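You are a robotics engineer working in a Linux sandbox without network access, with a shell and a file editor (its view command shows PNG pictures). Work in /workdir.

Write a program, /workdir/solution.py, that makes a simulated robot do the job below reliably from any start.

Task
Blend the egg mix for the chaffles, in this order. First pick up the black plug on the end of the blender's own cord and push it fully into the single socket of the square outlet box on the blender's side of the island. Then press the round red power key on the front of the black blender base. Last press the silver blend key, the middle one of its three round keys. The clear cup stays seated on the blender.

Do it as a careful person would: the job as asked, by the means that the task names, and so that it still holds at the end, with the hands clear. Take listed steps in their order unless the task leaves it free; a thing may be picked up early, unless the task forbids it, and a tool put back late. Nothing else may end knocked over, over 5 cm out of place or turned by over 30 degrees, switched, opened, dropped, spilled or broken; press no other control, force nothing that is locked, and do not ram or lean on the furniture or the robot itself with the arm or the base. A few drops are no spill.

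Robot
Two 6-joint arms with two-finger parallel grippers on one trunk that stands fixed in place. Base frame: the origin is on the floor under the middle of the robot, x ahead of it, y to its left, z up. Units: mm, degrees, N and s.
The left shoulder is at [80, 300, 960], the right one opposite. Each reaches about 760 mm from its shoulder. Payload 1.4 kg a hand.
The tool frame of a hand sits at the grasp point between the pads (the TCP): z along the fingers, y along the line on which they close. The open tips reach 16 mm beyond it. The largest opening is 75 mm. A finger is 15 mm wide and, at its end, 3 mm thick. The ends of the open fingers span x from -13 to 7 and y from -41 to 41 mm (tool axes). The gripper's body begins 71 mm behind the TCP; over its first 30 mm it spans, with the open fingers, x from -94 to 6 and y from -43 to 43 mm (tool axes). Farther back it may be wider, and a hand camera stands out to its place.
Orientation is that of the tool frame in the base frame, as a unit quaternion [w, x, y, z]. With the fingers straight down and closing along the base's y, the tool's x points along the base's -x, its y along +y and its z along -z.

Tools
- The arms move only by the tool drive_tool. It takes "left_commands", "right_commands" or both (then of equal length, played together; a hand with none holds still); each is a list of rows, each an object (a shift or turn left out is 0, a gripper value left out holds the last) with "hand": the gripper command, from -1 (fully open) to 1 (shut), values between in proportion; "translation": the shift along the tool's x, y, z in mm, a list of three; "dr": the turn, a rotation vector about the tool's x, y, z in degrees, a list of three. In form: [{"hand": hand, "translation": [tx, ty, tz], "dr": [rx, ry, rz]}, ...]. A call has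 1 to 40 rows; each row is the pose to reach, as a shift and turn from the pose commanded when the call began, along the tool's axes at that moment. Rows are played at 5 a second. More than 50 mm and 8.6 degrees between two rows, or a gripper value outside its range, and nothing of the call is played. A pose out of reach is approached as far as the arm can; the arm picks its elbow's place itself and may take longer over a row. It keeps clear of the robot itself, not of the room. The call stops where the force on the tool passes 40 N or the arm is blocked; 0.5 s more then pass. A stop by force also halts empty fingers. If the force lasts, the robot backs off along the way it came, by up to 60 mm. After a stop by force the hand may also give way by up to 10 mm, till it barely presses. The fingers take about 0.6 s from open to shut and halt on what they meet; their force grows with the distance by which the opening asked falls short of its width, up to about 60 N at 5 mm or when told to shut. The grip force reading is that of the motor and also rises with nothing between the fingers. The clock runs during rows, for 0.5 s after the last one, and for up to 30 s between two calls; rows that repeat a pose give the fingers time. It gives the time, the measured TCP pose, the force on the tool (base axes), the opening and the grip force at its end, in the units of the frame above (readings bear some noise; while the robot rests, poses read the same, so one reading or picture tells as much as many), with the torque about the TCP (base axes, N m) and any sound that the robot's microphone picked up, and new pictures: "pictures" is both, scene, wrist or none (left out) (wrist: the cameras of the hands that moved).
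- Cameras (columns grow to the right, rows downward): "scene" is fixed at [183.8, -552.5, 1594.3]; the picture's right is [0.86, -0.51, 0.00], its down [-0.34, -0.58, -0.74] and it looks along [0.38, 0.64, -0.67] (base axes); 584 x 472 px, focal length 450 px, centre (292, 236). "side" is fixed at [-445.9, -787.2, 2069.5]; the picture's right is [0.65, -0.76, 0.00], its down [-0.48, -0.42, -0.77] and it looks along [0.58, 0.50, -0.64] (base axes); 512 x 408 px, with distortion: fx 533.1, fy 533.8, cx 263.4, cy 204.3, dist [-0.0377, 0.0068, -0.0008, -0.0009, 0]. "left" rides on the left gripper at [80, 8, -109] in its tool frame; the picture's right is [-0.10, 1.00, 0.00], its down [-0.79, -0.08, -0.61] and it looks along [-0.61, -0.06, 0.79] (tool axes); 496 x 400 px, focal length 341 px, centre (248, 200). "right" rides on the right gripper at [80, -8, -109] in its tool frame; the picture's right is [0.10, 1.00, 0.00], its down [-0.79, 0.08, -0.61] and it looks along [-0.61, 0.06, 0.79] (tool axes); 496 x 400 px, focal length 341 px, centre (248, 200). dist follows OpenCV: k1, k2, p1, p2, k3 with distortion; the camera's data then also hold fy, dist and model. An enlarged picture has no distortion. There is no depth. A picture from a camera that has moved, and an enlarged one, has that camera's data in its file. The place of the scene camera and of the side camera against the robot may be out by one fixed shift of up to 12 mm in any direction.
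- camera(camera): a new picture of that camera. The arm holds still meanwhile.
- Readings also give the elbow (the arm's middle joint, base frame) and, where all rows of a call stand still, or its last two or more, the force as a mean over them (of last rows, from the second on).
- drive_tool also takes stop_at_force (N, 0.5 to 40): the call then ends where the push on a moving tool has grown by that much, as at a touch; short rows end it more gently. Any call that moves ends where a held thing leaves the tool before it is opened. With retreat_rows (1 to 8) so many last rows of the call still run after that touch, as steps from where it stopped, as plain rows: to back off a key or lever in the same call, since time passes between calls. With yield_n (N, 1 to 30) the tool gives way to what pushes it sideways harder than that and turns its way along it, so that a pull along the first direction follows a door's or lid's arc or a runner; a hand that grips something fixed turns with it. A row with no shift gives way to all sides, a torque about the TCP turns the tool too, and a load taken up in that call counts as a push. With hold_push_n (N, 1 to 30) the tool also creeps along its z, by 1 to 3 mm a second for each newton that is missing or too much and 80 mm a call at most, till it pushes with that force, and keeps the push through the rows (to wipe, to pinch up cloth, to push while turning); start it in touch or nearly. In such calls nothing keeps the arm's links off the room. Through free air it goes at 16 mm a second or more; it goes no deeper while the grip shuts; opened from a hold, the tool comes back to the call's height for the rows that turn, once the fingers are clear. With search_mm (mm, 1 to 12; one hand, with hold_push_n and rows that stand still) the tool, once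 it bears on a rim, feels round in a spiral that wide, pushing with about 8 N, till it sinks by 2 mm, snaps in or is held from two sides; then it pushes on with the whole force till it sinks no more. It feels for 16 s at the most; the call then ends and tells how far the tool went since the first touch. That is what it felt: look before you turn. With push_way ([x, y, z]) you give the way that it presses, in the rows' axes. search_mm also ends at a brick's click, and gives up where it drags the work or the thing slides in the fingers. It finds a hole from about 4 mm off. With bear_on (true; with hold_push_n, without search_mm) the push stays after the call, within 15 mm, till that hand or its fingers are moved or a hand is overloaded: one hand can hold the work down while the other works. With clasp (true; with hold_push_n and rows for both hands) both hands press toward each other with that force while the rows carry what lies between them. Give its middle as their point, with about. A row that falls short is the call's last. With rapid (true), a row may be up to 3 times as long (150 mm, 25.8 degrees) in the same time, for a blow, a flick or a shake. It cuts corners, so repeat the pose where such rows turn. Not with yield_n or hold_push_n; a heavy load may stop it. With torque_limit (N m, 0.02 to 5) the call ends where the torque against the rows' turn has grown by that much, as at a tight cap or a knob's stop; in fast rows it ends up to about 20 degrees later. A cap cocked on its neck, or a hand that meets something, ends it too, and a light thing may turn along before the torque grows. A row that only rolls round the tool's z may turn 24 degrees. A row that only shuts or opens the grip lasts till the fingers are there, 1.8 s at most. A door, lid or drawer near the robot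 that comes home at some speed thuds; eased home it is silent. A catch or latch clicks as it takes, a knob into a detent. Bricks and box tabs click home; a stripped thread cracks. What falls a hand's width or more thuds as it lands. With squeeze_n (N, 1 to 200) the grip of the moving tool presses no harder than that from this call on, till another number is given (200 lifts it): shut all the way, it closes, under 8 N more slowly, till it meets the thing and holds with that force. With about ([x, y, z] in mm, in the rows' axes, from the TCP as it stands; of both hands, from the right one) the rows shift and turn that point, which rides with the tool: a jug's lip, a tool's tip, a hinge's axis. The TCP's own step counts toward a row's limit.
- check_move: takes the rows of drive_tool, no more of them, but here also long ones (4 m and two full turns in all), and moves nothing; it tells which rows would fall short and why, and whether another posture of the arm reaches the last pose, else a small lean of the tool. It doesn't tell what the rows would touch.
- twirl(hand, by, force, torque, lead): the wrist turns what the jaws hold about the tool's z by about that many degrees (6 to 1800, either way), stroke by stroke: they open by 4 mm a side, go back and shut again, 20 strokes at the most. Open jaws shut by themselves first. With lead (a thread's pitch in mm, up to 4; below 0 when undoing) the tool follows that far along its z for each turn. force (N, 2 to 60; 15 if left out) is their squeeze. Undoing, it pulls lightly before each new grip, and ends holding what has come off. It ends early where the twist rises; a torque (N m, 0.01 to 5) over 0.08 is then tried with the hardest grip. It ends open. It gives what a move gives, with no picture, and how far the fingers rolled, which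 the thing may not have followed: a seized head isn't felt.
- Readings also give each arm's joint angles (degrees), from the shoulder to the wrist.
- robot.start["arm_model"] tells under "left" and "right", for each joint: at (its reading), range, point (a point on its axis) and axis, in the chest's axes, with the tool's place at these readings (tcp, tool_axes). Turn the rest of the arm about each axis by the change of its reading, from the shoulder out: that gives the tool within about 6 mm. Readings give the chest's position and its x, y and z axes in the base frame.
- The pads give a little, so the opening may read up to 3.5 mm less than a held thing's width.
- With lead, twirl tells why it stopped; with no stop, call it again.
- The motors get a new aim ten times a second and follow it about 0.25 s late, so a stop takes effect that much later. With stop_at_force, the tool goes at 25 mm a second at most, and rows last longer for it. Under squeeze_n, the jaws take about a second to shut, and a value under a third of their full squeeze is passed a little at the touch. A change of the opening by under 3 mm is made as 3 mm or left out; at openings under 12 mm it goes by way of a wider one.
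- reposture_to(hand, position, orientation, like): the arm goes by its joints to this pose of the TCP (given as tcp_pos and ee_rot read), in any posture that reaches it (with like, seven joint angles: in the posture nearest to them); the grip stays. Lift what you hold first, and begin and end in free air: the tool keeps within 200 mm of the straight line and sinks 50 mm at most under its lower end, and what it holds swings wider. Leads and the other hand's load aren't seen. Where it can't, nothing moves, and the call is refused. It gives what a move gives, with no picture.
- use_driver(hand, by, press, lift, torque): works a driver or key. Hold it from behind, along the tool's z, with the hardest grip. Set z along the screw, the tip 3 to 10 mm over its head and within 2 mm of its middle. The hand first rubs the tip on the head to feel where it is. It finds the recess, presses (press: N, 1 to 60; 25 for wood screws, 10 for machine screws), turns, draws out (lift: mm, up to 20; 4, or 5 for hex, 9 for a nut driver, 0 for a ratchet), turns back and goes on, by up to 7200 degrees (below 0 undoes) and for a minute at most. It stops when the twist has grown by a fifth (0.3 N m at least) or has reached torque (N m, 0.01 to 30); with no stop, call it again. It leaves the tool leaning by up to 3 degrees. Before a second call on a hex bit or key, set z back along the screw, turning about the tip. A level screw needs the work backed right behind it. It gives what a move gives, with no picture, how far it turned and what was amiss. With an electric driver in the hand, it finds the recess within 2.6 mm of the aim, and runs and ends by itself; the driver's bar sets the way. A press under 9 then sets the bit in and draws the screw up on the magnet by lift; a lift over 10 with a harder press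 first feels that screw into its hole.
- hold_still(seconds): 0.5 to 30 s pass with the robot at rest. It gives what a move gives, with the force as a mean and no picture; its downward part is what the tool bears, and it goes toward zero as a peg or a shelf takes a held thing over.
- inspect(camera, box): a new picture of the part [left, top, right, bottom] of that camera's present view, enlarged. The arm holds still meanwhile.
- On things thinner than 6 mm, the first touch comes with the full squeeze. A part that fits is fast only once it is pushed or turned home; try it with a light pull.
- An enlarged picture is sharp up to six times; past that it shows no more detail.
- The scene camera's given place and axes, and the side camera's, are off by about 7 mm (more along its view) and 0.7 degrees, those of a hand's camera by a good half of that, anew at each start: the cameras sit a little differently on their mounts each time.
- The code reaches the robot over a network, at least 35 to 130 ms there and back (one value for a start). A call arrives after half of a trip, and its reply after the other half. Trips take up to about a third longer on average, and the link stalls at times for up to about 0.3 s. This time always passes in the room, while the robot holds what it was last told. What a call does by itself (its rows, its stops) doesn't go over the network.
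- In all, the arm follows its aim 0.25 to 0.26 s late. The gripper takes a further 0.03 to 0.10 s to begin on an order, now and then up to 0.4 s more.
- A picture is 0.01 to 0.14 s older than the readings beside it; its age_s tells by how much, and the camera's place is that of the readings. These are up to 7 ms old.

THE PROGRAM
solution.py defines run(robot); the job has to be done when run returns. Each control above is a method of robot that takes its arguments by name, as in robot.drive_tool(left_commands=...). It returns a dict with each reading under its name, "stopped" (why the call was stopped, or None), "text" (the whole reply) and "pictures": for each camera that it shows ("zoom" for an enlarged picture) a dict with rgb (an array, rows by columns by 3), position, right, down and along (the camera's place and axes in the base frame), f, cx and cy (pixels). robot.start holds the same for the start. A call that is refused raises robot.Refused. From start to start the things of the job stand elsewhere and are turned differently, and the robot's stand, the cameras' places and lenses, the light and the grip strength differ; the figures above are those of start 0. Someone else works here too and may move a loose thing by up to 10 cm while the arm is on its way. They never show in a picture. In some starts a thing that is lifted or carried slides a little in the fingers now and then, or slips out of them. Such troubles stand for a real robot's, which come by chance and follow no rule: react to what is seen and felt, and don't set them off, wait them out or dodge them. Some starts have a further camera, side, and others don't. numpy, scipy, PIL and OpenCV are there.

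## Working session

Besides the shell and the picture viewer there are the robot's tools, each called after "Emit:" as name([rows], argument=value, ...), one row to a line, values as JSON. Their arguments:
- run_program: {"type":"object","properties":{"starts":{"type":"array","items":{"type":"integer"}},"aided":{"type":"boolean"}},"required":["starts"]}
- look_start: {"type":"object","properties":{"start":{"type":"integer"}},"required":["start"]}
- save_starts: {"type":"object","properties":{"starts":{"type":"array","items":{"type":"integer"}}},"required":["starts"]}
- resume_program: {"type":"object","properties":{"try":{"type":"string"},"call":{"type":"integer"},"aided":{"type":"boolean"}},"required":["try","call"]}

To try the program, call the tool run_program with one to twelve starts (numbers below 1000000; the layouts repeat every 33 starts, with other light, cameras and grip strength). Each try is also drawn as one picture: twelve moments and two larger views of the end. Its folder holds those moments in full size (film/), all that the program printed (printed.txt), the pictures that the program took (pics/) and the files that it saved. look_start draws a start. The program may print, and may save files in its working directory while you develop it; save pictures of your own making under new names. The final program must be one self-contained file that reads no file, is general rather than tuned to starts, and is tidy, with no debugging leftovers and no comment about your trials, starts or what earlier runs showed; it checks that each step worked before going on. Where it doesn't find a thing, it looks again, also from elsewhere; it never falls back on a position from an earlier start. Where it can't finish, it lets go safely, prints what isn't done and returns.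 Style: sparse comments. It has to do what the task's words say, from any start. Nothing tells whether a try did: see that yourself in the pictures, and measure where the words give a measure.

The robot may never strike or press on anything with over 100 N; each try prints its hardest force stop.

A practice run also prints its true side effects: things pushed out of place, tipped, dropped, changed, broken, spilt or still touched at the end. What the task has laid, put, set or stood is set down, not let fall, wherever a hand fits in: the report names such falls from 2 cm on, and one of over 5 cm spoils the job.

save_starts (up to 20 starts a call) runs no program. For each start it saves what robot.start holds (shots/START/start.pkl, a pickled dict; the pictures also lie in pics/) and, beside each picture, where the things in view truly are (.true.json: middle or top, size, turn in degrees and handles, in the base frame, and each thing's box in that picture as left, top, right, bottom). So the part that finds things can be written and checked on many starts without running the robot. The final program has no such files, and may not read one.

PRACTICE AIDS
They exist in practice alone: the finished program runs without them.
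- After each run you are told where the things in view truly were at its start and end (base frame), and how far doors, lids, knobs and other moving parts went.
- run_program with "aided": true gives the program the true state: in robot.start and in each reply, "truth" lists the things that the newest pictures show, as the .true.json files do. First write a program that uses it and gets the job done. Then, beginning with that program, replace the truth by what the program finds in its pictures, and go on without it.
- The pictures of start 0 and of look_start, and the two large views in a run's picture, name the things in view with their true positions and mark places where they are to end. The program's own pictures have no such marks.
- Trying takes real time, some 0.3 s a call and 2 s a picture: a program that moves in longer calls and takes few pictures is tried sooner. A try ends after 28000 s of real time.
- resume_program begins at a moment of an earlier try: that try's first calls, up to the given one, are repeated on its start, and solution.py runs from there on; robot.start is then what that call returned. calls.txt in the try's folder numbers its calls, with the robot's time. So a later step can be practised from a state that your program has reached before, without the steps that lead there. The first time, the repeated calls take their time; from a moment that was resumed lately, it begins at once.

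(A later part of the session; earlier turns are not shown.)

```bash
cd /workdir; cat src/c_view.py src/cc_things.py
```

```text
# ---------------------------------------------------------------- pictures

def frame_of(picture):
    axes = np.stack([picture[k] for k in ('right', 'down', 'along')], 1)
    return pose(picture['position'], Rotation.from_matrix(axes).as_matrix())


class View:
    """A picture and its camera. hiders: (shape, pose) pairs that stand in the way."""

    def __init__(self, picture, frame=None, hiders=()):
        self.rgb = picture['rgb']
        self.size = np.array(self.rgb.shape[1::-1])
        self.f = float(picture['f'])
        self.centre = np.array([picture['cx'], picture['cy']]) - 0.5
        self.frame = frame_of(picture) if frame is None else frame
        self.hiders = list(hiders)
        self.tone = cv2.GaussianBlur(np.sqrt(self.rgb / np.float32(255) + 0.01), (0, 0), 0.6)
        fine = self.tone - cv2.GaussianBlur(self.tone, (0, 0), 2)
        self.rough = np.sqrt(sum((cv2.Sobel(fine, -1, *d) / 8) ** 2 for d in ((1, 0), (0, 1))).mean(2))
        # The level of noise and texture that an edge has to stand out from.
        self.grain = cv2.medianBlur(np.clip(self.rough * 8000, 4, 255).astype(np.uint8), 31) / np.float32(8000)
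        r, _, b = np.moveaxis(cv2.blur(self.tone, (5, 5)), 2, 0)
        smooth = 1 / (1 + (cv2.blur(self.rough, (5, 5)) / (2 * np.percentile(self.grain, 10))) ** 2)
        self.plain = smooth - np.clip((r - b) / (r + b) * 10 - 1.5, 0, 1)
        self.maps = {}

    @property
    def eye(self):
        return self.frame[:3, 3]

    def shift(self, T):
        self.frame = T @ self.frame
        self.hiders = [(shape, T @ place) for shape, place in self.hiders]

    def project(self, points):
        seen = apply(inv(self.frame), points)
        return seen[..., :2] / np.maximum(seen[..., 2:], 1) * self.f + self.centre

    def ray(self, pixel):
        flat = (np.asarray(pixel, float) - self.centre) / self.f
        return unit(np.concatenate([flat, np.ones_like(flat[..., :1])], -1) @ self.frame[:3, :3].T)

    def on_level(self, pixel, z):
        ray = self.ray(pixel)
        return self.eye + ray * (z - self.eye[2]) / np.minimum(ray[..., 2:], -1e-3)

    def shows(self, points, margin=4):
        pixels = self.project(points)
        seen = ((pixels > margin) & (pixels < self.size - margin)).all(1)
        for shape, place in self.hiders:
            back = inv(place)
            seen &= shape.depth(apply(back, self.eye), apply(back, points)) < 0
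        return seen

    def profiles(self, pixels, normals, reach, shape):
        """Strength (0 to 1) of a sharp edge at each pixel's distance along the normals."""
        across = np.arange(-reach - 5, reach + 6)[None, None, :, None]
        along = np.arange(-3, 4)[None, :, None, None]
        n = normals[:, None, None]
        grid = (pixels[:, None, None] + across * n + along * n[..., ::-1] * [1, -1]).astype(np.float32)
        grid = grid.reshape(len(pixels), -1, 2)
        line = cv2.remap(self.tone, grid, None, cv2.INTER_LINEAR, borderMode=cv2.BORDER_REPLICATE)
        line = line.reshape(len(pixels), 7, -1, 3).mean(1)
        slope = (line[:, 2:] - line[:, :-2]) / 2
        sharp = slope[:, 4:-4] - (slope[:, 1:-7] + slope[:, 7:-1]) / 2
        sharp = np.where(sharp * slope[:, 4:-4] > 0, np.minimum(abs(sharp), abs(slope[:, 4:-4])), 0)
        power = (sharp ** 2).mean(2)
        if shape.light:
            power *= slope[:, 4:-4].sum(2) < 0
        around = cv2.dilate(power, np.ones((1, 5), np.uint8))
        u, v = pixels.round().astype(int).T
        return power / (around + (1.5 * self.grain[v, u, None]) ** 2 + shape.contrast ** 2)

    def evidence(self, cell, contrast):
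        """Coarse maps of edges, one for each of 8 directions, and a last one of smooth grey."""
        if (cell, contrast) not in self.maps:
            size = tuple(int(n) for n in self.size // cell)
            pool = np.ones((2 * cell + 1,) * 2, np.uint8)
            floor = (2 * self.grain) ** 2 + contrast ** 2
            v, u = np.mgrid[-8:9, -8:9].astype(np.float32)
            maps = []
            for angle in np.arange(8) * np.pi / 8:
                n, t = u * np.cos(angle) + v * np.sin(angle), v * np.cos(angle) - u * np.sin(angle)
                narrow, wide = (n * np.exp(-0.5 * ((n / s) ** 2 + (t / 2.5) ** 2)) for s in (0.7, 2.2))
                kernel = narrow / (narrow * n).sum() - wide / (wide * n).sum()
                power = (cv2.filter2D(self.tone, -1, kernel.astype(np.float32)) ** 2).mean(2)
                maps.append(cv2.dilate(power / (power + floor), pool))
            usual = cv2.blur(np.mean(maps, 0), (9 * cell,) * 2)
            maps = [m - 0.5 * usual for m in maps]
            maps.append(self.plain)
            maps = [m[cell // 2::cell, cell // 2::cell][:size[1], :size[0]] for m in maps]
            self.maps[cell, contrast] = np.clip(np.array(maps) * 100, -100, 100).astype(np.int8)
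        return self.maps[cell, contrast]


def edge_terms(view, shape, T, reach):
    """Edge profiles along the shape's outline, and how a change of pose moves each point."""
    points, normals = shape.outline(apply(inv(T), view.eye))
    points, normals = apply(T, points), normals @ T[:3, :3].T
    seen = view.shows(points)
    share = seen.mean()
    points, normals = points[seen], normals[seen]
    if len(points) < 12:
        return None
    pixels = view.project(points)
    tangent = view.project(points + 0.1 * np.cross(normals, unit(points - view.eye))) - pixels
    flat = unit(tangent[:, ::-1] * [1, -1])
    scale = ((view.project(points + 0.1 * normals) - pixels) * flat).sum(1) * 10
    flat, scale = flat * np.sign(scale)[:, None], abs(scale)
    lever = np.cross(points - T[:3, 3], normals) * np.pi / 180
    return view.profiles(pixels, flat, reach, shape), np.c_[normals, lever] * scale[:, None], share


def support(view, shape, T):
    """Mean edge strength on the visible outline, and the share of it that is visible."""
    terms = edge_terms(view, shape, T, 1)
    return (0.0, 0.0) if terms is None else (terms[0].max(1).mean(), terms[2])


def fit(views, shape, T, trust=(20, 10), slack=None, start=None, blur=(2, 1.2, 0.7, 0.4, 0.2)):
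    """Fit a shape's pose to the edges in several views.

    trust: how far (mm, degrees) the pose may lie from T; slack: the same for what each
    view sees, from the common pose. Returns the common pose and each view's own.
    """
    def weight(sigma):
        sigma = np.asarray(sigma, float)
        return np.diag(1 / (np.repeat(sigma, 3) if len(sigma) == 2 else sigma) ** 2)

    prior, count = T, len(views)
    own = [S.copy() for S in start or [T] * count]
    slack = [weight(s) for s in slack or [(0.02, 0.02)] * count]
    for width in blur:
        terms = []
        for view, S in zip(views, own):
            sigma = max(0.8, width * view.f / norm(S[:3, 3] - view.eye))
            reach = int(2.5 * sigma + 2)
            terms.append((edge_terms(view, shape, S, reach), sigma, np.arange(-reach, reach + 1)))
        step = np.zeros((count + 1, 6))
        for _ in range(5):
            A, b = np.zeros((count + 1, 6, count + 1, 6)), np.zeros((count + 1, 6))
            A[0, :, 0] += weight(trust)
            b[0] += weight(trust) @ offset(T, prior)
            for i, (found, sigma, s) in enumerate(terms, 1):
                W, apart = slack[i - 1], offset(T, own[i - 1])
                A[0, :, 0] += W
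                A[i, :, i] += W
                A[0, :, i] -= W
                A[i, :, 0] -= W
                b[0] += W @ apart
                b[i] -= W @ apart
                if found is not None:
                    strength, J, _ = found
                    near = strength ** 2 * np.exp(-0.5 * ((s - (J @ step[i])[:, None]) / sigma) ** 2)
                    mass = near.sum(1) + 1e-9
                    w = mass / (mass + 0.25) / (sigma ** 2 + 1)
                    A[i, :, i] += J.T @ (J * w[:, None])
                    b[i] += J.T @ (w * (near @ s) / mass)
            step = np.linalg.solve(A.reshape(b.size, -1), b.ravel()).reshape(-1, 6)
        T, *own = [nudged(S, d[:3], d[3:]) for S, d in zip([T] + own, step)]
    return T, own


def scan(view, shape, poses, span, grain=1.0):
    """Slide each pose across the picture by up to span mm; gives scores and the best places."""
    poses = np.array(poses)
    middles = poses[:, :3, :3] @ shape.middle + poses[:, :3, 3]
    scale = view.f / max(60, np.median((middles - view.eye) @ view.frame[:3, 2]))
    cell = max(1, round(grain * scale))
    half = int(np.ceil(span * scale / cell))
    side = 2 * half + 1
    maps = np.pad(view.evidence(cell, shape.contrast), ((0, 0), (side, side), (side, side)))
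    windows = sliding_window_view(maps, (side, side), axis=(1, 2))
    towards = np.einsum('nji,nj->ni', poses[:, :3, :3], unit(middles - view.eye))
    edge, normal, fill = (np.array(part) @ poses[:, :3, :3].transpose(0, 2, 1)
                          for part in zip(*map(shape.sketch, towards)))
    points = np.concatenate([edge, fill], 1) + poses[:, None, :3, 3]
    pixels = view.project(points)
    count = edge.shape[1]
    tangent = np.cross(normal, unit(points[:, :count] - view.eye))
    du, dv = np.moveaxis(view.project(points[:, :count] + tangent) - pixels[:, :count], 2, 0)
    kind = np.full(points.shape[:2], 8)
    kind[:, :count] = np.round(np.arctan2(du, -dv) * 8 / np.pi).astype(int) % 8
    corner = np.clip((pixels + 0.5) // cell + side - half, 0, np.array(windows.shape[2:0:-1]) - 1).astype(int)
    scores, places = [], []
    for i in range(0, len(poses), 50):
        total = windows[kind[i:i + 50], corner[i:i + 50, :, 1], corner[i:i + 50, :, 0]]
        total = total.sum(1, dtype=np.int16).reshape(len(total), -1)
        scores.append(total.max(1) / (100 * kind.shape[1]))
        places.append(total.argmax(1))
    slide = (np.stack(np.divmod(np.concatenate(places), side)[::-1], 1) - half) * cell
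    reach = norm(middles - view.eye, axis=1, keepdims=True)
    poses[:, :3, 3] += view.eye + view.ray(view.project(middles) + slide) * reach - middles
    return np.concatenate(scores), poses


def quality(view, shape, T):
    """Edge support, marked down where much of the outline is out of sight."""
    strength, share = support(view, shape, T)
    return strength * min(1, 0.4 + share)


def likeness(view, shape, T):
    """Like quality, but the inside has to be smooth and grey too."""
    inner = apply(T, shape.sketch(T[:3, :3].T @ unit(apply(T, shape.middle) - view.eye))[2])
    inner = inner[view.shows(inner)]
    if len(inner) < 4:
        return 0.0
    u, v = view.project(inner).round().astype(int).T
    return quality(view, shape, T) - 0.5 * max(0, 0.6 - view.plain[v, u].mean())


def better(found, other, margin=0):
    """Of two (score, pose) pairs the first, unless the other beats it by the margin."""
    return other if other[0] > found[0] + margin else found


def locate(view, shape, poses, span, trust=(10, 4), tries=6, judge=quality):
    """The best fit near any of the poses, as (score, pose)."""
    scores, places = scan(view, shape, poses, span)
    found = [(0.0, poses[0])]
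    for i in np.argsort(-scores)[:tries]:
        T = fit([view], shape, places[i], trust)[0]
        if gap(places[i], T)[1] < 3 * trust[1]:
            found.append((judge(view, shape, T), T))
    return max(found, key=lambda f: f[0])


def around(view, T, depths=(0,), turns=()):
    """One pose or many, moved along the line of sight and turned about each axis."""
    turns = [np.zeros(3)] + [axis * t for t in turns for axis in (X, Y, Z, -X, -Y, -Z)]
    return [nudged(P, unit(P[:3, 3] - view.eye) * d, turn) for P in np.reshape(T, (-1, 4, 4)) for d in depths for turn in turns]


def panned(view, T, by=5):
    """A pose as it would seem if the camera were turned a little."""
    turns = combinations((-by, 0, by), (-by, 0, by), [0]).T @ view.frame[:3, :3].T
    return placed(rot(turns), view.eye, view.eye) @ T


def blobs(strength, levels, smallest):
    """Outlines of the patches above each level."""
    for threshold in levels:
        mask = cv2.morphologyEx((strength > threshold).astype(np.uint8), cv2.MORPH_OPEN, np.ones((3, 3)))
        for contour in cv2.findContours(mask, cv2.RETR_EXTERNAL, cv2.CHAIN_APPROX_NONE)[0]:
            if cv2.contourArea(contour) > smallest:
                yield contour[:, 0].astype(np.float32)


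def distinct(ranked, apart, count):
    """The best of (score, pose) pairs that lie apart from one another."""
    kept = []
    for score, T in sorted(ranked, key=lambda r: -r[0]):
        if all(norm(T[:3, 3] - K[:3, 3]) > apart for _, K in kept):
            kept.append((score, T))
            if len(kept) == count:
                break
    return kept


def white_squares(view):
    """Poses of what may be the socket's plate."""
    found = []
    for contour in blobs(view.rgb.min(2), range(60, 250, 15), 150):
        flat = view.on_level(contour, WORKTOP + PLATE_HEIGHT)[:, :2].astype(np.float32)
        middle, (a, b), angle = cv2.minAreaRect(flat)
        filled = cv2.contourArea(flat) / (a * b + 1)
        if 62 < min(a, b) and max(a, b) < 135 and filled > 0.7:
            score = filled - abs(np.log(a / 90)) - abs(np.log(b / 90))
            found.append((score, pose([*middle, WORKTOP + PLATE_HEIGHT], rot(Z * angle))))
    return [T for _, T in distinct(found, 40, 3)]


def red_discs(view):
    """Places of what may be the power key."""
    r, g, b = np.moveaxis(cv2.blur(view.rgb.astype(np.float32), (3, 3)), 2, 0)
    found = []
    for contour in blobs((r - 1.8 * g + 0.8 * b) / (r + 30), (0.14, 0.18, 0.22, 0.27, 0.33), 40):
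        middle, (a, b), _ = cv2.fitEllipse(contour)
        filled = cv2.contourArea(contour) / (np.pi / 4 * a * b + 1)
        place = view.eye + view.ray(middle) * view.f * 21 / (max(a, b) + 1)
        if 0.9 < filled < 1.1 and min(a, b) > 0.5 * max(a, b) and abs(place[2] - WORKTOP - KEY_HEIGHT) < 70:
            found.append((min(a, b) / max(a, b) - 5 * abs(1 - filled), pose(place)))
    return [T[:3, 3] for _, T in distinct(found, 60, 3)]
# ------------------------------------------------------------------ things

def plug_shape():
    """Origin: the middle of the face that bears the pins. z: toward the cord. x: the way the cord bends."""
    pieces = [loft((0, 15, 9, 4.4), (1, 16, 10, 5.4), (7.6, 16, 10, 5.4), (13.7, 13.5, 9.9, 4.9)),
              loft((13.7, 13.5, 9.9, 4.9), (27.9, 14, 10.2, 5.4), (36, 6.6, 7, 5)),
              loft((36, 6, 6, 6), (48, 3.9, 3.9, 3.9))]
    for side in (-1, 1):
        pieces.append(loft((0, 2.4, 2.4, 2.4), (-17, 2.4, 2.4, 2.4), (-19, 1.2, 1.2, 1.2), at=(9.5 * side, 0), steps=4))
        pieces.append(loft((0, 0.75, 3.2, 0), (-12, 0.75, 3.2, 0), at=(6.35 * side, 0), steps=1))
    return Shape(pieces, step=1.0)


def socket_shape():
    """Origin: the middle of the plate's top. x: from slot to slot. y: toward the earth hole."""
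    arc = np.linspace(0, np.pi / 2, 5)
    top = [(2.5 * np.sin(t) - 3, 39.5 + r, 39.5 + r, r) for t, r in zip(arc, 2.5 * np.cos(arc))]
    marks = [oblong(6.35, 0, 1.15, 4.45), oblong(-6.35, 0, 1.15, 3.45), circle(0, 11.9, 2.5),
             circle(0, 0, 17.8), circle(0, 0, 17.3)[:, ::-1]]
    for y in (-30, 30):
        marks += [circle(0, y, 3), oblong(0, y, 2.8, 0.4)]
    groove = np.array([[(36, -40.5, -8.4), (-36, -40.5, -8.4)]])
    marks = [(np.vstack(marks), Z)] + [(groove @ R.T, -R[:, 1]) for R in rot(np.outer(range(0, 360, 90), Z))]
    return Shape([loft((-45, 42, 42, 2.5), *top, steps=4)], marks, 1.2, 0.004, light=True, floor=-6)


def panel_shape():
    """Origin: the face of the middle key. x: to the right. z: out of the panel."""
    keys = [loft((-4, 10.7, 10.7, 10.7), (0, 10.7, 10.7, 10.7), at=(x, 0), steps=7) for x in (-36, 0, 36)]
    marks = [oblong(0, 33.3, 21.8, 9.3), oblong(0, 18.3, 54.4, 45.4), oblong(0, 18.3, 53.6, 44.6)]
    return Shape(keys, [(np.vstack(marks) - Z * 4, Z)], 1.5, 0.004)


def finger_shape(width, margin=0):
    """Both fingers in the tool frame."""
    sections = [(16, -3.5, 5.3, 2), (-12.5, -25.9, 6, 7.5), (-53, -49, 7, 24), (-72, -55, 7, 28)]
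    pieces = []
    for side in (-1, 1):
        rings = [[(x, side * (width / 2 + y), z + margin) for x, thick in ((back - margin, 2), (front + margin, t))
                  for y in (-margin, thick + margin)] for z, back, front, t in sections]
        pieces += [np.vstack(rings[:2]), np.vstack(rings[1:])]
    return Shape(pieces, step=1.0, contrast=0.003, floor=-40)


@functools.lru_cache
def hand_shape(width):
    """Fingers, palm, wrist and camera in the tool frame."""
    wrist = loft((-90, 34, 34, 34), (-210, 38, 38, 38), at=(-44, 0), steps=3)
    camera = apply(pose([84, 0, -116], rot(Y * -37.6)), loft((-14, 14, 21, 0), (14, 14, 21, 0), steps=1))
    bar = loft((-122, 48, 13, 0), (-108, 48, 13, 0), at=(36, 0), steps=1)
    palm = loft((-66, 49, 50, 0), (-100, 49, 50, 0), at=(-43, 0), steps=1)
    return Shape(finger_shape(width).pieces + [palm, wrist, camera, bar])


@functools.lru_cache
def resting_poses():
    """The plug on its pins, leaning and lying, at every turn, over the origin."""
    turns = [rot(Z * turn) for turn in range(0, 180, 15)]
    for lean, spin in itertools.product((23, 45, 68, 92), (0, 45, 90, 135)):
        count = int(24 * np.sin(np.radians(lean)) ** 0.5)
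        turns += [rot(Z * turn * 360 / count) @ rot(X * lean) @ rot(Z * spin) for turn in range(count)]
    R = np.array(turns)
    return pose(np.c_[-R[:, :2] @ PLUG.middle, -(R[:, 2] @ PLUG.corners.T).min(1)], R)


PLUG, SOCKET, PANEL = plug_shape(), socket_shape(), panel_shape()
PALM = Shape([loft((-62, 52, 50, 5), (-150, 52, 50, 5), at=(-43, 0))])
BLENDER = Shape([loft((0, 93, 114, 20), (212, 76, 80, 20)), loft((212, 55, 55, 55), (380, 55, 55, 55), at=(0, 20))])
OUTLET = Shape([loft((-45, 56, 56, 8), (8, 56, 56, 8))])      # the socket's box, with room to spare
WORKTOP = 914
PLATE_HEIGHT, KEY_HEIGHT = 45, 103        # above the worktop
PANEL_SLOPE = rot(X * 66.4)
BASE_BEHIND_KEYS = 94
DARK, READY, RUNNING = range(3)       # what the display shows
KEYS = {'power': -36 * X, 'blend': 0 * X}
PIN_TIPS, WAIST, NECK = -19 * Z, 19 * Z, 44 * Z       # in the plug's frame
HALF_TURN = pose(R=rot(Z * 180))
PAD, FINGERTIP = np.array([-1, 0, 9.0]), np.array([1, 0, 16.0])
```

```bash
cd /workdir; cat src/d_arm.py src/e_find.py
```

```text
# -------------------------------------------------------------------- arms

JOINTS = [0, 1, 3, 4, 5, 6]
STIFFNESS = np.array([80, 80, 80, 10, 10, 10.0])     # N m per radian
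JOINT_MARGINS = [[0, 0], [0, 0], [18, 0], [4, -4], [4, -4], [0, 0]]
LEAST_BEND = 27       # of the elbow, which is straight at 14 degrees
OPEN, SHUT = -1.0, 1.0


class Failed(Exception):
    """The job cannot go on."""


class Missed(Failed):
    """The plug is not where or as it should be; another go may help."""


def between(A, B, step, turn):
    d = offset(A, B)
    count = max(1, int(np.ceil(max(norm(d[:3]) / step, norm(d[3:]) / turn))))
    return [nudged(A, d[:3] * i / count, d[3:] * i / count) for i in range(1, count + 1)]


def opening(width):
    return 1 - width / 37.5


class Arm:
    """One arm and its camera. pose is the reading, corrected by what the camera has seen."""

    def __init__(self, robot, side):
        self.robot, self.side = robot, side
        model, chest = robot.start['arm_model'][side], np.array(robot.start['chest position'])
        self.rest, self.range, self.points, self.axes = (
            np.array(model[k], float)[JOINTS] for k in ('at', 'range', 'point', 'axis'))
        self.points, self.axes = self.points + chest, unit(self.axes)
        self.home = pose(model['tcp'] + chest, Rotation.from_matrix(np.transpose(model['tool_axes'])).as_matrix())
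        self.error = np.zeros(6)    # the shift and turn from the reading to the true pose
        self.held = None            # the plug's pose in this hand
        self.heard = ''
        self.read(robot.start)
        self.aim = self.reading
        picture = robot.start['pictures'][side]
        self.size = np.array(picture['rgb'].shape[1::-1])
        self.f = picture['f']
        self.mount = self.given_mount = inv(self.reading) @ frame_of(picture)
        self.calibrated = self.calibrate(View(picture))

    def corrected(self, T, sign=1):
        return nudged(T, sign * self.error[:3], sign * self.error[3:])

    @property
    def pose(self):
        return self.corrected(self.reading)

    @pose.setter
    def pose(self, T):
        self.error = offset(self.reading, T)

    @property
    def command(self):
        return self.corrected(self.aim)

    def read(self, reply):
        w, *xyz = reply[self.side + '_ee_rot']
        self.reading = pose(reply[self.side + '_tcp_pos'], Rotation.from_quat([*xyz, w]).as_matrix())
        self.joints = np.array(reply[self.side + '_joint angles'])[JOINTS]
        self.width = reply[self.side + '_grip_width']
        self.heard += reply.get('heard') or ''

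    def calibrate(self, view):
        """Find how the camera sits on its mount from the fingers that it shows."""
        fingers, view.hiders = finger_shape(self.width), []
        score, hand = locate(view, fingers, around(view, self.pose, (-12, -6, 0, 6, 12)), 12, (4, 0.1), 3)
        if score > 0.7:
            self.mount = inv(hand) @ view.frame
        dbg('calib', self.side, score, offset(self.pose, hand))  #DBG
        return score > 0.7

    def correct(self, seen, true, sigma):
        """Correct the reading so that a thing seen at one pose comes to lie at its true one."""
        J = np.eye(6)
        J[:3, 3:] = np.radians(np.cross(np.eye(3), seen[:3, 3] - self.pose[:3, 3])).T
        usual = np.array([3, 3, 6, 3, 3, 3.0])
        A = np.vstack([J / np.array(sigma)[:, None], np.diag(1 / usual)])
        d = np.linalg.lstsq(A, np.r_[offset(seen, true) / sigma, np.zeros(6)], rcond=None)[0]
        change = nudged(self.pose, d[:3], d[3:]) @ inv(self.pose)
        self.pose = change @ self.pose
        return change

    def forward(self, joints):
        """The tool's pose and its Jacobian (mm and degrees per degree)."""
        turns = rot((joints - self.rest)[..., None] * self.axes)
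        steps = pose(self.points - (turns @ self.points[..., None])[..., 0], turns)
        links = np.stack(list(itertools.accumulate(np.moveaxis(steps, -3, 0), np.matmul)), -3)
        T = self.corrected(links[..., -1, :, :] @ self.home)
        points, axes = ((links[..., :3, :3] @ v[..., None])[..., 0] for v in (self.points, self.axes))
        levers = T[..., None, :3, 3] - points - links[..., :3, 3]
        return T, np.concatenate([np.radians(np.cross(axes, levers)), axes], -1).swapaxes(-1, -2)

    def solve(self, goals):
        """Joint angles for one pose or many, and by how many degrees they keep off their limits."""
        (foot, shoulder, elbow, wrist, knuckle, hand), (swivel, pitch, _, _, yaw, roll) = self.points, self.axes
        centre = hand + roll * ((knuckle - hand) @ roll)      # where the last two axes cross
        upper, lower = elbow - shoulder, wrist - elbow
        moved = self.corrected(goals, -1) @ inv(self.home)
        first = angle_about(swivel, centre - foot, apply(moved, centre) - foot)
        moved = placed(about(swivel, -first), foot, foot) @ moved
        R = moved[..., :3, :3]
        pitched = angle_about(pitch, roll, R @ roll)
        span = apply(moved, centre) - about(pitch, pitched) @ (centre - wrist) - shoulder
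        bend = ((span ** 2).sum(-1) - upper @ upper - lower @ lower) / (2 * norm(upper) * norm(lower))
        third = arccos(bend) - angle_about(pitch, upper, lower)
        second = angle_about(pitch, upper + about(pitch, third) @ lower, span)
        fifth = (arccos(R @ roll @ pitch) - arccos(roll @ pitch)) * np.sign(np.cross(pitch, roll) @ yaw)
        sixth = angle_about(roll, pitch @ R, pitch)
        wanted = self.rest + np.stack([first, second, third, pitched - second - third, fifth, sixth], -1)
        joints, (low, high) = np.clip(wanted, *self.range.T), (self.range + JOINT_MARGINS).T
        reached = (joints == wanted).all(-1) & (bend < 1)
        return joints, np.where(reached, np.minimum(joints - low, high - joints).min(-1), -100)

    def spare(self, *goals):
        """By how many degrees the joints keep off their limits at all these poses."""
        return np.min([self.solve(T)[1] for T in goals], 0)

    def sight(self, grasp):
        """1 where the camera sees the plug from its side at this pose in the plug's frame, 0 where from an end."""
        return norm(unit(apply(grasp, self.mount[:3, 3]) - PLUG.middle)[..., :2], axis=-1)

    def frames(self, T, point):
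        """Whether a point is in the camera's picture with the hand at T."""
        seen = apply(inv(T @ self.mount), point)
        return (abs(seen[..., :2]) * self.f < 0.45 * self.size * seen[..., 2:]).all(-1)

    def raised(self, T, height):
        """A pose in reach over T, as near to a height as can be; the hand may turn a little for it."""
        rise, pitch, yaw = combinations(np.linspace(0, max(0, height - T[2, 3]), 9), (0, 8, 16, 24), (0, -15, 15, -30, 30))
        pitched = nudged(T, turn=np.outer(pitch, unit(np.cross(T[:3, 2], Z))))
        poses = nudged(pitched, np.outer(rise, Z), np.outer(yaw, Z))
        return poses[np.argmax(rise - 1.5 * pitch - 1.5 * abs(yaw) - 1e3 * (self.solve(poses)[1] < 4))]

    def behind(self, T, most, least=0):
        """The pose in reach that lies farthest back from T."""
        ways = [backed(T, distance) for distance in range(most, least - 1, -10)]
        return next((way for way in ways if self.spare(way) > 6), ways[-1])

    def facing(self, T):
        """The axes of T, turned a little toward the hand's present ones if that brings T into reach."""
        R = rot(np.outer((0, 4, 8, 12, 16), unit(offset(T, self.pose)[3:]))) @ T[:3, :3]
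        return R[np.argmax(self.spare(placed(R, PAD, apply(T, PAD))) > 1)]

    def path(self, A, B, step, turn):
        """Poses from A to B: straight where the arm can follow, else nearer to the way that its joints take."""
        line = np.array(between(A, B, step, turn))
        start, *arc = self.forward(np.linspace(*self.solve(np.array([A, B]))[0], len(line) + 1))[0]
        if max(gap(start, A)[0], gap(arc[-1], B)[0]) > 25:
            return list(line)
        arc, ways = np.array(arc), [line] if gap(A, B)[1] < 45 else []
        ways += [pose((line + part * (arc - line))[:, :3, 3], arc[:, :3, :3]) for part in (0, 0.3, 0.6, 1)]
        way = next((way for way in ways if self.solve(way)[1].min() > -3), ways[0])
        return [*way[:-1], B]

    def bent(self, poses):
        """The poses, drawn in where they would straighten the elbow: past straight it locks against its stop."""
        joints = self.solve(poses)[0]
        lack = np.maximum(0, LEAST_BEND - joints[:, 2])
        return np.where(lack[:, None, None] > 0, self.forward(joints + np.outer(lack, [0, -0.5, 1, -0.5, 0, 0]))[0], poses)

    def play(self, poses, grip=None, **options):
        """Drive through commanded poses."""
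        poses = list(self.corrected(self.bent(np.array(poses)), -1))
        while poses:
            poses = [T for A, B in zip([self.aim] + poses, poses) for T in between(A, B, 48, 8.3)]
            aims, poses = poses[:40], poses[40:]
            rows = [dict(translation=T[:3, 3].tolist(), dr=turn_of(T).tolist()) for T in inv(self.aim) @ aims]
            if grip is not None:
                rows[0]['hand'] = grip
            reply = self.robot.drive_tool(**{self.side + '_commands': rows}, **options)
            self.read(reply)
            self.aim = aims[-1]
            if 'out of reach' in reply['text']: dbg('SHORT', self.side, sys._getframe(2).f_code.co_name, sys._getframe(3).f_code.co_name, offset(self.reading, aims[-1]), self.joints, self.solve(self.corrected(np.array(aims)))[1].round().astype(int).tolist(), [l[50:] for l in reply['text'].splitlines() if 'out of reach' in l])  #DBG
            elif gap(self.reading, aims[-1])[0] > 24 and not reply['stopped']: dbg('LAG', self.side, offset(self.reading, aims[-1]), self.joints)  #DBG
            if reply['stopped']: dbg('STOP', self.side, reply['stopped'])  #DBG
            # After a stop, or short of a pose out of reach, the next rows count from where the arm has got to.
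            if reply['stopped'] or 'out of reach' in reply['text']:
                self.aim = self.reading
                break

    def move(self, *goals, step=35, turn=7, **options):
        """Go by the poses, making up for the way the hand now lags behind its command."""
        lag = offset(self.pose, self.command)
        poses = [T for A, B in zip((self.pose, *goals), goals) for T in self.path(A, B, step, turn)]
        # The links trail their motors: after a brisk move the hand comes to rest later than its readings do.
        swing = np.ptp(self.solve(np.array([self.pose, *poses][-3:]))[0], axis=0).max()
        poses += poses[-1:] * (2 + min(5, int(swing / 2)))
        self.play([nudged(T, lag[:3], lag[3:]) for T in poses], **options)

    def settle(self, goal, within=2.0, **options):
        for _ in range(3):
            self.move(goal, **options)
            if gap(self.pose, goal)[0] < within:
                break

    def grip(self, command):
        self.play([self.command] * 3, command)

    def pushing(self, T, force, at):
        """The pose to command so that the soft arm stands at T while the point `at` pushes with force."""
        joints = self.solve(T)[0]
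        here, J = self.forward(joints)
        torque = (np.degrees(J[:3]).T @ force + J[3:].T @ np.cross(at - T[:3, 3], force)) / 1000
        return self.forward(joints + np.degrees(torque / STIFFNESS))[0] @ inv(here) @ T

    def hiders(self, margin=1.0):
        return [(finger_shape(self.width, margin), self.pose), (PALM, self.pose)]

    def view(self, picture):
        self.reading = frame_of(picture) @ inv(self.given_mount)
        return View(picture, self.pose @ self.mount, self.hiders())

    def look(self, box=None):
        if box is None:
            return self.view(self.robot.camera(camera=self.side)['pictures'][self.side])
        return self.view(self.robot.inspect(camera=self.side, box=[int(round(n)) for n in box])['pictures']['zoom'])

    def zoom(self, at, size):
        """An enlarged picture about a place, size mm high."""
        x, y, z = apply(inv(self.pose @ self.mount), at)
        z = max(z, 30)
        half = np.clip(size * self.f / z / self.size[1], 1 / 6, 1) * self.size / 2
        middle = np.clip(np.array([x, y]) * self.f / z + self.size / 2, half, self.size - half)
        return self.look(np.r_[middle - half, middle + half])

    def lookouts(self, at, azimuth, dip, distance):
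        """Poses in reach that show a place clear of the fingers, the nearest to the wish first."""
        changes = itertools.product((0, -10, 10, -20, 20), (0, -5, -10, -15), (0, 30, 60, 100, 150))
        for turn, flatter, farther in sorted(changes, key=lambda c: abs(c[0]) / 7 - c[1] / 5 + c[2] / 40):
            eye = at - rot(Z * (azimuth + turn)) @ rot(Y * (dip + flatter)) @ X * (distance + farther)
            R = pointing(azimuth + turn, 66 - dip - flatter)
            T = pose(eye - R @ self.mount[:3, 3], R)
            if self.solve(T)[1] > 3:
                yield T
# ----------------------------------------------------------------- finding

def find_socket(arm):
    """Look for the socket from where the hand stands; its level top also corrects the hand's pose."""
    for guess in white_squares(arm.look()):
        view = arm.zoom(guess[:3, 3], 150)
        turns = [nudged(guess, turn=Z * (quarter + t)) for quarter in range(0, 360, 90) for t in (-5, 0, 5)]
        score, seen = locate(view, SOCKET, around(view, turns, (-25, -12, 0, 12, 25)), 16, tries=8)
        seen = max((fit([view], SOCKET, seen @ pose(R=rot(Z * t)), (3, 2), blur=(0.7, 0.4, 0.2))[0] for t in range(0, 360, 90)),
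                   key=lambda T: quality(view, SOCKET, T))
        dbg('socket', score, quality(view, SOCKET, seen), seen[:3, 3], turn_of(seen))  #DBG
        if quality(view, SOCKET, seen) > 0.55:
            return set_level(arm, seen, np.eye(3), PLATE_HEIGHT, 0.5)


def find_panel(arm):
    """Look for the three keys from where the hand stands."""
    for place in red_discs(arm.look()):
        facing = heading(place - (arm.pose @ arm.mount)[:3, 3]) - 90
        view = arm.zoom(place + level(facing) * 30 + Z * 15, 150)
        place = min(red_discs(view), key=lambda p: norm(p - place), default=place)
        turns = [pose(place, rot(Z * (facing + t)) @ PANEL_SLOPE) @ pose(X * 36) for t in range(-60, 61, 10)]
        score, seen = locate(view, PANEL, around(view, turns, range(-30, 31, 10)), 12, (15, 5), tries=8)
        dbg('panel', score, seen[:3, 3], turn_of(seen @ pose(R=PANEL_SLOPE.T)))  #DBG
        if score > 0.75:
            return set_level(arm, seen, PANEL_SLOPE, KEY_HEIGHT, 1.5)


def set_level(arm, seen, slope, height, doubt):
    """Correct the hand's pose by a thing that stands on the worktop, and give that thing's pose."""
    def ideal(T):
        return pose([*T[:2, 3], WORKTOP + height], rot(Z * heading(T[:3, 0])) @ slope)

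    return ideal(arm.correct(seen, ideal(seen), [1e3, 1e3, 3, doubt, doubt, 1e3]) @ seen)


def side_on(view, T):
    """1 where the plug is seen from its side, 0 where from an end."""
    return norm(np.cross(T[..., :3, 2], unit(T[..., :3, 3] - view.eye)), axis=-1)


def plug_guesses(view, middle, blender):
    """The likeliest resting poses of the plug near a place on the worktop."""
    ranked = []
    pitch = 36 * view.f / norm(middle - view.eye)
    for pixel in itertools.product(*(np.arange(pitch / 2, n, pitch) for n in view.size)):
        place = view.on_level(pixel, WORKTOP + 25)
        if norm(place - middle) < 260 and BLENDER.distance(apply(inv(blender), [place]))[0] > -15:
            poses = nudged(resting_poses(), place - Z * 25)
            scores, poses = scan(view, PLUG, poses[side_on(view, poses) > 0.6], 19, 1.5)
            ranked += [(scores[i], poses[i]) for i in np.argsort(-scores)[:3]]
    fits = [fit([view], PLUG, T, (15, 8))[0] for _, T in sorted(ranked, key=lambda r: -r[0])[:16]]
    return [(likeness(view, PLUG, T), T) for T in fits if side_on(view, T) > 0.5]


def follow(view, shape, T, span=10, trust=(8, 4), enough=0.75, judge=quality):
    """Fit a shape that is expected near T; gives (score, pose)."""
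    near = fit([view], shape, T, trust)[0]
    found = judge(view, shape, near) if gap(T, near)[1] < 3 * trust[1] else 0.0, near
    if found[0] >= enough:
        return found
    poses = around(view, T, (-span, 0, span), (trust[1], 2 * trust[1]))
    return better(found, locate(view, shape, poses, span, trust, judge=judge))


def cord_evidence(view, points, ways):
    """How much a picture looks like the cord at these points, running these ways."""
    maps = view.evidence(1, PLUG.contrast)
    sideways = np.cross(ways, unit(points - view.eye))
    pixels = view.project(points)
    across = view.project(points + unit(sideways)) - pixels
    kind = np.round(np.arctan2(across[:, 1], across[:, 0]) * 8 / np.pi).astype(int) % 8
    shifts = np.add.outer([-3, 3, 0], [0, -1.3, 1.3])[..., None, None]
    u, v = np.moveaxis(np.clip((pixels + across * shifts).round().astype(int), 0, view.size - 1), -1, 0)
    a, b = maps[kind, v[:2], u[:2]] / 100
    strength = (a + b + 2 * np.minimum(a, b)) / 4 + 0.003 * maps[8, v[2], u[2]] - [[0], [0.04], [0.04]]
    sure = view.shows(points) * np.minimum(1, 1.5 * norm(sideways, axis=1))
    return 0.25 + (strength.max(0) - 0.25) * sure


def trace_cord(views, plugs, count=26, step=6):
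    """Follow the cord from the plug, which each view sees at its own pose.

    Gives points in the plug's frame, and the evidence for each.
    """
    bends = np.array([(x, y, 0) for x in range(-24, 25, 6) for y in range(-24, 25, 6) if np.hypot(x, y) < 26])
    change = norm(bends - bends[:, None], axis=2)
    cost = 0.05 * (norm(bends, axis=1) / 24) ** 2 + 0.02 * (change / 6) ** 2
    options, turns = np.argsort(change, 1)[:, :13], rot(bends)
    paths, axes, scores, last = np.array([[[0, 0, 48, 1.0]]]), np.eye(3)[None], np.zeros(1), np.array([len(bends) // 2])
    for _ in range(count):
        parent, bend = np.repeat(np.arange(len(paths)), 13), options[last].ravel()
        axes = axes[parent] @ turns[bend]
        ways = axes[:, :, 2]
        ends = paths[parent, -1, :3] + step * ways
        seen = np.mean([[cord_evidence(view, apply(T, ends - ways * back), ways @ T[:3, :3].T) for back in (1, 4)]
                        for view, T in zip(views, plugs)], 1)
        gain = (seen.mean(0) + seen.min(0)) / 2
        scores = scores[parent] + gain - cost[last[parent], bend]
        order = np.argsort(-scores)
        best = order[np.sort(np.unique(np.c_[ends / 2.5, ways * 5][order].round(), axis=0, return_index=True)[1])[:500]]
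        paths = np.concatenate([paths[parent[best]], np.c_[ends, gain][best, None]], 1)
        axes, scores, last = axes[best], scores[best], bend[best]
    return paths[0, 1:, :3], paths[0, 1:, 3]


def match_plug(views, guess):
    """Fit the plug near a guess in the views of two hands, whose poses agree only roughly.

    Gives how well it matches, and its pose as each view sees it.
    """
    found = [locate(view, PLUG, around(view, guess, (-20, 0, 20), (6,)), 28, (10, 5), judge=likeness) for view in views]
    best = max(found, key=lambda f: f[0])[1]
    own = [T if gap(T, best)[0] < 22 else follow(view, PLUG, best, 10, judge=likeness)[1]
           for view, (_, T) in zip(views, found)]
    own = fit(views, PLUG, best, (30, 15), [(7, 2.5)] * len(views), own, blur=(1.2, 0.7, 0.4))[1]
    return [likeness(view, PLUG, T) for view, T in zip(views, own)], own


def read_display(view, panel):
    """DARK, READY where the display shows 0:00, or RUNNING where its tens of seconds differ from its leading 0."""
    x, y = np.meshgrid(np.arange(-21, 21, 0.25), np.arange(25, 41.5, 0.25))
    pixels = view.project(apply(panel, np.stack([x, y, np.full_like(x, -4)], -1))).astype(np.float32)
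    shade = cv2.remap(view.rgb, pixels, None, cv2.INTER_LINEAR).mean(2, dtype=np.float32)
    strokes = cv2.morphologyEx(cv2.GaussianBlur(shade, (0, 0), 1), cv2.MORPH_TOPHAT, np.ones((17, 17)))
    zero, tens = strokes[6:-6, 8:50], strokes[:, 66:122]
    dbg('display', np.percentile(strokes, 85), cv2.matchTemplate(tens, zero, cv2.TM_CCOEFF_NORMED).max())  #DBG
    if np.percentile(strokes, 85) < 30:
        return DARK
    return READY if cv2.matchTemplate(tens, zero, cv2.TM_CCOEFF_NORMED).max() > 0.65 else RUNNING
```

```bash
cd /workdir; cat src/ee_plan.py
```

```text
# ---------------------------------------------------------------- planning

BEST_SLANT, SLANTS = 58, (44, 72)     # between fingers and pins, for a hold from which the plug can be seated
PIN_SPAN = 24
STAND_OFF = pose([35, 0, -62])        # back along the camera's line of sight


def slant(held):
    return np.degrees(np.arctan2(-held[..., 0, 2], -held[..., 2, 2]))


def twist(spin):
    """How far the cord is twisted, in degrees, for a spin as Planner.spun gives it."""
    return 2 * np.degrees(np.arctan2(spin[..., 2], spin[..., 3]))


def room_between(a, A, b, B):
    """The clearance of shape a at pose A from shape b at pose B."""
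    return min(b.distance(apply(inv(B) @ A, a.skin)).min(), a.distance(apply(inv(A) @ B, b.skin)).min())


def girth(grasp):
    """How wide the plug is between the fingers of a hand at this pose in its frame."""
    along = apply(grasp, PAD)[..., 2]
    return np.select([along < 0, along > 34, abs(grasp[..., 0, 1]) < 0.7], [PIN_SPAN, 9, 20], 30)[()]


def gape(grasp):
    """How far the fingers are opened on their way to a grasp."""
    return max(32, girth(grasp) + 18)


def swings(held):
    """Poses that a held plug may have swung to: about the pads, or any way if it hangs by its cord."""
    loose = girth(inv(held)) < 15
    swing, sway, spin = combinations(range(-32, 33, 8), *([range(-20, 21, 10), (-20, 0, 20)] if loose else [[0], [0]]))
    way = held[:3, 2]
    turns = rot(np.outer(swing, Y) + np.outer(sway, unit(np.cross(Y, way)))) @ rot(np.outer(spin, way))
    return placed(turns, PAD, PAD) @ held


def first_look(plug, hand):
    """Where a hand stops on its way to a resting plug."""
    facing = placed(hand[..., :3, :3], PAD, apply(plug, WAIST))
    beyond = ((facing - hand)[..., :3, 3] * hand[..., :3, 2]).sum(-1, keepdims=True)
    return backed(facing, 75 + np.maximum(0, beyond), 20)


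def pin_grasps():
    """Poses of a hand, in the plug's frame, with a finger on the outside of each pin."""
    grasps = []
    for half, pitch in itertools.product((0, 180), (0, 25, 50, 75)):
        R = rot(Z * half) @ rot(X * pitch) @ rot(Z * 90)
        fingers = finger_shape(PIN_SPAN).skin @ R.T - R @ PAD
        grasps.append(placed(R, PAD, -Z * (5 + fingers[abs(fingers[:, 1]) < 12, 2].max())))
    return grasps


class Planner:
    """Chooses poses for both hands among the things on the worktop."""

    def __init__(self, left, right):
        self.left, self.right = left, right
        self.socket = self.blender = None
        self.cord = np.zeros((0, 3))            # points of the cord in the frame of the resting plug
        self.spin = np.array([0, 0, 0, 1.0])

    def spun(self, plugs, spin):
        """The plug's quaternion, from where its cord is untwisted, after the shortest turn from spin.

        The sign keeps count of the way round that the cord is wound.
        """
        untwisted = self.blender[:3, :3] @ rot(Z * 90)
        q = Rotation.from_matrix(untwisted.T @ plugs[..., :3, :3]).as_quat()
        return q * np.sign((q * spin).sum(-1, keepdims=True))

    def clearance(self, T, width=75):
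        """The room between a hand at T and the worktop, the blender and the outlet box."""
        points = apply(T, hand_shape(width).skin)
        rooms = [shape.distance(apply(inv(place), points)).min()
                 for shape, place in ((BLENDER, self.blender), (OUTLET, self.socket)) if place is not None]
        return min(rooms + [points[:, 2].min() - WORKTOP])

    @property
    def seat(self):
        """The plug in the socket with its cord bent toward the blender; any other way it gets under the plug."""
        return self.socket if apply(inv(self.socket), self.blender[:3, 3])[0] > 0 else self.socket @ HALF_TURN

    def seatable(self, held, spin):
        """Whether the left hand can seat the plug when it holds it so, without winding the cord up."""
        along = apply(inv(held), PAD)[..., 2]
        fits = (SLANTS[0] < slant(held)) & (slant(held) < SLANTS[1]) & (abs(held[..., 1, 2]) < 0.3)
        fits &= (12 < along) & (along < 28) & (abs(twist(self.spun(self.seat, spin))) < 180)
        return fits & (self.left.solve(nudged(self.seat, Z * 25) @ inv(held))[1] > 3)

    def steepest_slant(self):
        """The slant for a hold across the plug's width: the steeper it is, the better the camera sees the socket."""
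        slants = np.arange(BEST_SLANT - 7, BEST_SLANT + 1)
        spare = self.left.spare(nudged(self.seat, Z * 35) @ placed(pointing(90, slants - 2), PAD, WAIST))
        return min(slants[spare > 6], default=BEST_SLANT)

    def grasp_options(self, plug, near):
        """Poses of the left hand round a resting plug's body, its neck or the cord next to that.

        Gives the poses, what each is worth so far, and the plug's pose in the hand once the fingers are shut.
        """
        azimuth, tilt, roll = combinations(range(-90, 61, 4), range(30, 71, 4), range(-105, 106, 15))
        R = pointing(azimuth, tilt, roll)
        change = 0 * roll if near is None else norm(turn_of(R @ near[:3, :3].T), axis=1)
        closing = R[:, :, 1] @ plug[:3, :3]
        sides = np.vstack([X, Y, -X, -Y])
        spots = [(WAIST, sides[np.argmax(closing @ sides.T, 1)], 36, 0), (NECK, unit(closing * [1, 1, 0]), 12, -7)]
        if len(self.cord) > 3:
            spots.append((self.cord[1], unit(closing - np.outer(closing @ (way := unit(self.cord[2] - self.cord[0])), way)), 9, -12))
        options = []
        for spot, faces, most, bonus in spots:
            skew = np.degrees(np.arccos(np.minimum((faces * closing).sum(1), 1)))
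            good = (skew < most) & (change < 25)
            hands = placed(R[good], PAD, np.maximum(apply(plug, spot), [-np.inf, -np.inf, WORKTOP + 12]))
            squared = plug[:3, :3] @ rot(unit(np.cross(faces, closing)) * skew[:, None])[good]
            worth = bonus - 0.4 * skew - 2 * np.maximum(0, skew - 17) - 0.15 * np.minimum(abs(roll), 30) - 0.5 * change
            options.append((hands, worth[good], inv(hands) @ placed(squared, spot, apply(plug, spot))))
        return map(np.concatenate, zip(*options))

    def grasp(self, plug, near=None):
        """The left hand's best pose, in the frame of a resting plug, to grip it."""
        hands, worth, held = self.grasp_options(plug, near)
        spare = self.left.spare(hands, first_look(plug, hands))
        sight = self.left.sight(inv(plug) @ hands)
        worth += 0.5 * np.minimum(spare, 20) + 40 * np.minimum(0, sight - 0.7)
        worth -= 30 * ~self.left.frames(backed(hands, 38), plug[:3, 3]) + 20 * ((sight < 0.6) & (girth(inv(held)) < 15))
        # A hold that is not fit for the socket costs one hand-over, or two if the cord is much twisted.
        hand_overs = 0.03 * abs(slant(held) - 30) + 0.3 * np.clip(twist(self.spin) - heading(hands[:, :3, 2]) - 55, 0, 20)
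        worth += np.where(self.seatable(held, self.spin), 30 - 0.4 * abs(slant(held) - BEST_SLANT), -hand_overs)
        best, chosen = -np.inf, None
        for i in np.argsort(-worth):
            if spare[i] < 2 or worth[i] < best:
                continue
            grasp = inv(plug) @ hands[i]
            total = worth[i] - np.interp(self.room_from_cord(grasp), (-4, 12, 20), (36, 4, 0))
            if total > best:
                room = min(self.clearance(hands[i], gape(grasp)), self.clearance(first_look(plug, hands[i])))
                if room > 1.5 and total - max(0, 8 - room) > best:
                    best, chosen = total - max(0, 8 - room), grasp
                    info = (*desc(hands[i]), apply(grasp, PAD)[2], gap(inv(grasp), held[i])[1], slant(held[i]), girth(chosen), spare[i], room, self.room_from_cord(grasp), sight[i], best)  #DBG
        if chosen is None:
            raise Missed('the plug cannot be gripped where it lies')
        dbg('  grasp az %d tilt %d roll %d at %d skew %d slant %d girth %d spare %d room %d free %d sight %.1f worth %d' % info, 'twist %d' % twist(self.spin))  #DBG
        return chosen

    def room_from_cord(self, grasp):
        """How near the open hand comes to the cord on its way in, and to the plug's body if it goes for the cord."""
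        points = self.cord if girth(grasp) > 15 else np.vstack([self.cord, PLUG.corners[PLUG.corners[:, 2] < 30]])
        points = apply(inv(grasp), points) + np.outer(range(0, 61, 15), Z)[:, None]
        return hand_shape(gape(grasp)).distance(points.reshape(-1, 3)).min(initial=np.inf)

    def meeting_poses(self):
        """Poses of the right hand for a hand-over beside the blender, and what each is worth."""
        azimuth, tilt, roll = combinations(range(10, 101, 10), range(60, 111, 10), range(-105, 106, 15))
        places = apply(self.blender, [(-175, -60, 190), (-200, -50, 140), (-205, -105, 160), (-250, -100, 150)])
        rights = placed(pointing(azimuth, tilt, roll), PAD, places[:, None]).reshape(-1, 4, 4)
        spare = self.right.spare(rights, rights @ STAND_OFF)
        worth = 0.6 * np.minimum(spare, 25) - np.repeat([0, 0, 2, 8], len(roll))
        rights, worth = rights[spare > 6], worth[spare > 6]
        room = np.array([min(self.clearance(T, 48), self.clearance(T @ STAND_OFF) + 10) for T in rights])
        return rights[room > 42], (worth + 0.2 * np.minimum(room, 70))[room > 42]

    def meeting(self, rights, worth, pins, grasp):
        """The best pose of the plug for both hands to hold it at once, as (worth, pose)."""
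        room = room_between(hand_shape(48), pins, hand_shape(girth(grasp) + 22), grasp)
        plugs = rights @ inv(pins)
        lefts = plugs @ grasp
        easy = (worth > -np.inf) & (lefts[:, 0, 2] > 0) & (lefts[:, 2, 2] < 0.4)
        if room > 1 and easy.any():
            plugs, lefts = plugs[easy], lefts[easy]
            spare = self.left.spare(lefts, lefts @ STAND_OFF, backed(lefts, 70))
            apart = np.degrees(np.arccos(np.clip(pins[:3, 2] @ grasp[:3, 2], -1, 1)))
            total = worth[easy] + 0.6 * np.minimum(spare, 25) + min(room, 10) + 0.2 * min(0, apart - 110)
            # The cord should leave away from the right hand, and bend down or toward the blender.
            bend = plugs[:, :3, 0] @ unit(self.blender[:3, 0] - Z)
            total += 10 * plugs[:, :3, 2] @ unit(Y + Z) + 20 * np.minimum(0, bend - 0.45)
            for i in np.argsort(-total):
                if spare[i] > 6 and self.clearance(lefts[i], 48) > 38:
                    return total[i], plugs[i]
        return -np.inf, None

    def taking(self, rights, worth, pins, spin):
        """Ways for the left hand to take the plug from the right one, best first: (worth, the plug's pose, the grasp).

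        The last of the three holds is only a step toward the first.
        """
        spins = self.spun(rights @ inv(pins), spin)
        plans = []
        for azimuth, twists, bonus in ((0, (-200, 40), 0), (90, (-250, -60), -14), (-90, (-60, 80), -45)):
            grasp = placed(pointing(azimuth, self.steepest_slant() if azimuth > 0 else BEST_SLANT), PAD, WAIST)
            allowed = (spins @ spin > 0.45) & (twists[0] < twist(spins)) & (twist(spins) < twists[1])
            total, plug = self.meeting(rights, np.where(allowed, worth, -np.inf), pins, grasp)
            if plug is not None and (azimuth < 0 or self.seatable(inv(grasp), self.spun(plug, spin))):
                plans.append((total + bonus, plug, grasp))
        return sorted(plans, key=lambda p: -p[0])

    def giving(self, spin, inertia):
        """Ways for the left hand to give the plug to the right one, best first: (the plug's pose, the grasp, its spin).

        inertia is the cost of each degree by which the plug has to turn.
        """
        rights, worth = self.meeting_poses()
        now, plans = self.left.pose @ self.left.held, []
        for pins in pin_grasps():
            plugs = rights @ inv(pins)
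            cost = 0.5 * np.maximum(0, abs(twist(self.spun(plugs, spin))) - 200)
            cost += inertia * norm(offset(now, plugs)[:, 3:], axis=1)
            total, plug = self.meeting(rights, worth - cost, pins, inv(self.left.held))
            for gain, back, _ in [] if plug is None else self.taking(rights, worth, pins, self.spun(plug, spin))[:1]:
                total += gain - 0.04 * gap(plug, back)[1] + 60 * pins[2, 2] + 60 * min(self.right.sight(pins), 0.7)
                plans.append((total, plug, pins, self.spun(plug, spin)))
        return [plan[1:] for plan in sorted(plans, key=lambda p: -p[0])]

    def laying(self, arm):
        """The pose in which a hand lays the plug on the worktop beside the blender."""
        R = pointing(*combinations(range(-75, 91, 15), range(30, 71, 10), range(-90, 91, 30)))
        turns = R @ arm.held[:3, :3]
        heights = turns[:, 2] @ PLUG.middle - (turns[:, 2] @ PLUG.corners.T).min(1)
        hands = placed(R, apply(arm.held, PLUG.middle), apply(self.blender, [-150, -10, 1]) + np.outer(heights, Z))
        spare = arm.spare(hands, backed(hands, 60, 15))
        for i in np.argsort(heights + 0.1 * norm(offset(arm.pose, hands)[:, 3:], axis=1)):
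            for up in (0, 5, 10):
                if spare[i] > 2 and self.clearance(nudged(hands[i], Z * up), 56) > 2:
                    return nudged(hands[i], Z * up)
        return arm.pose
```

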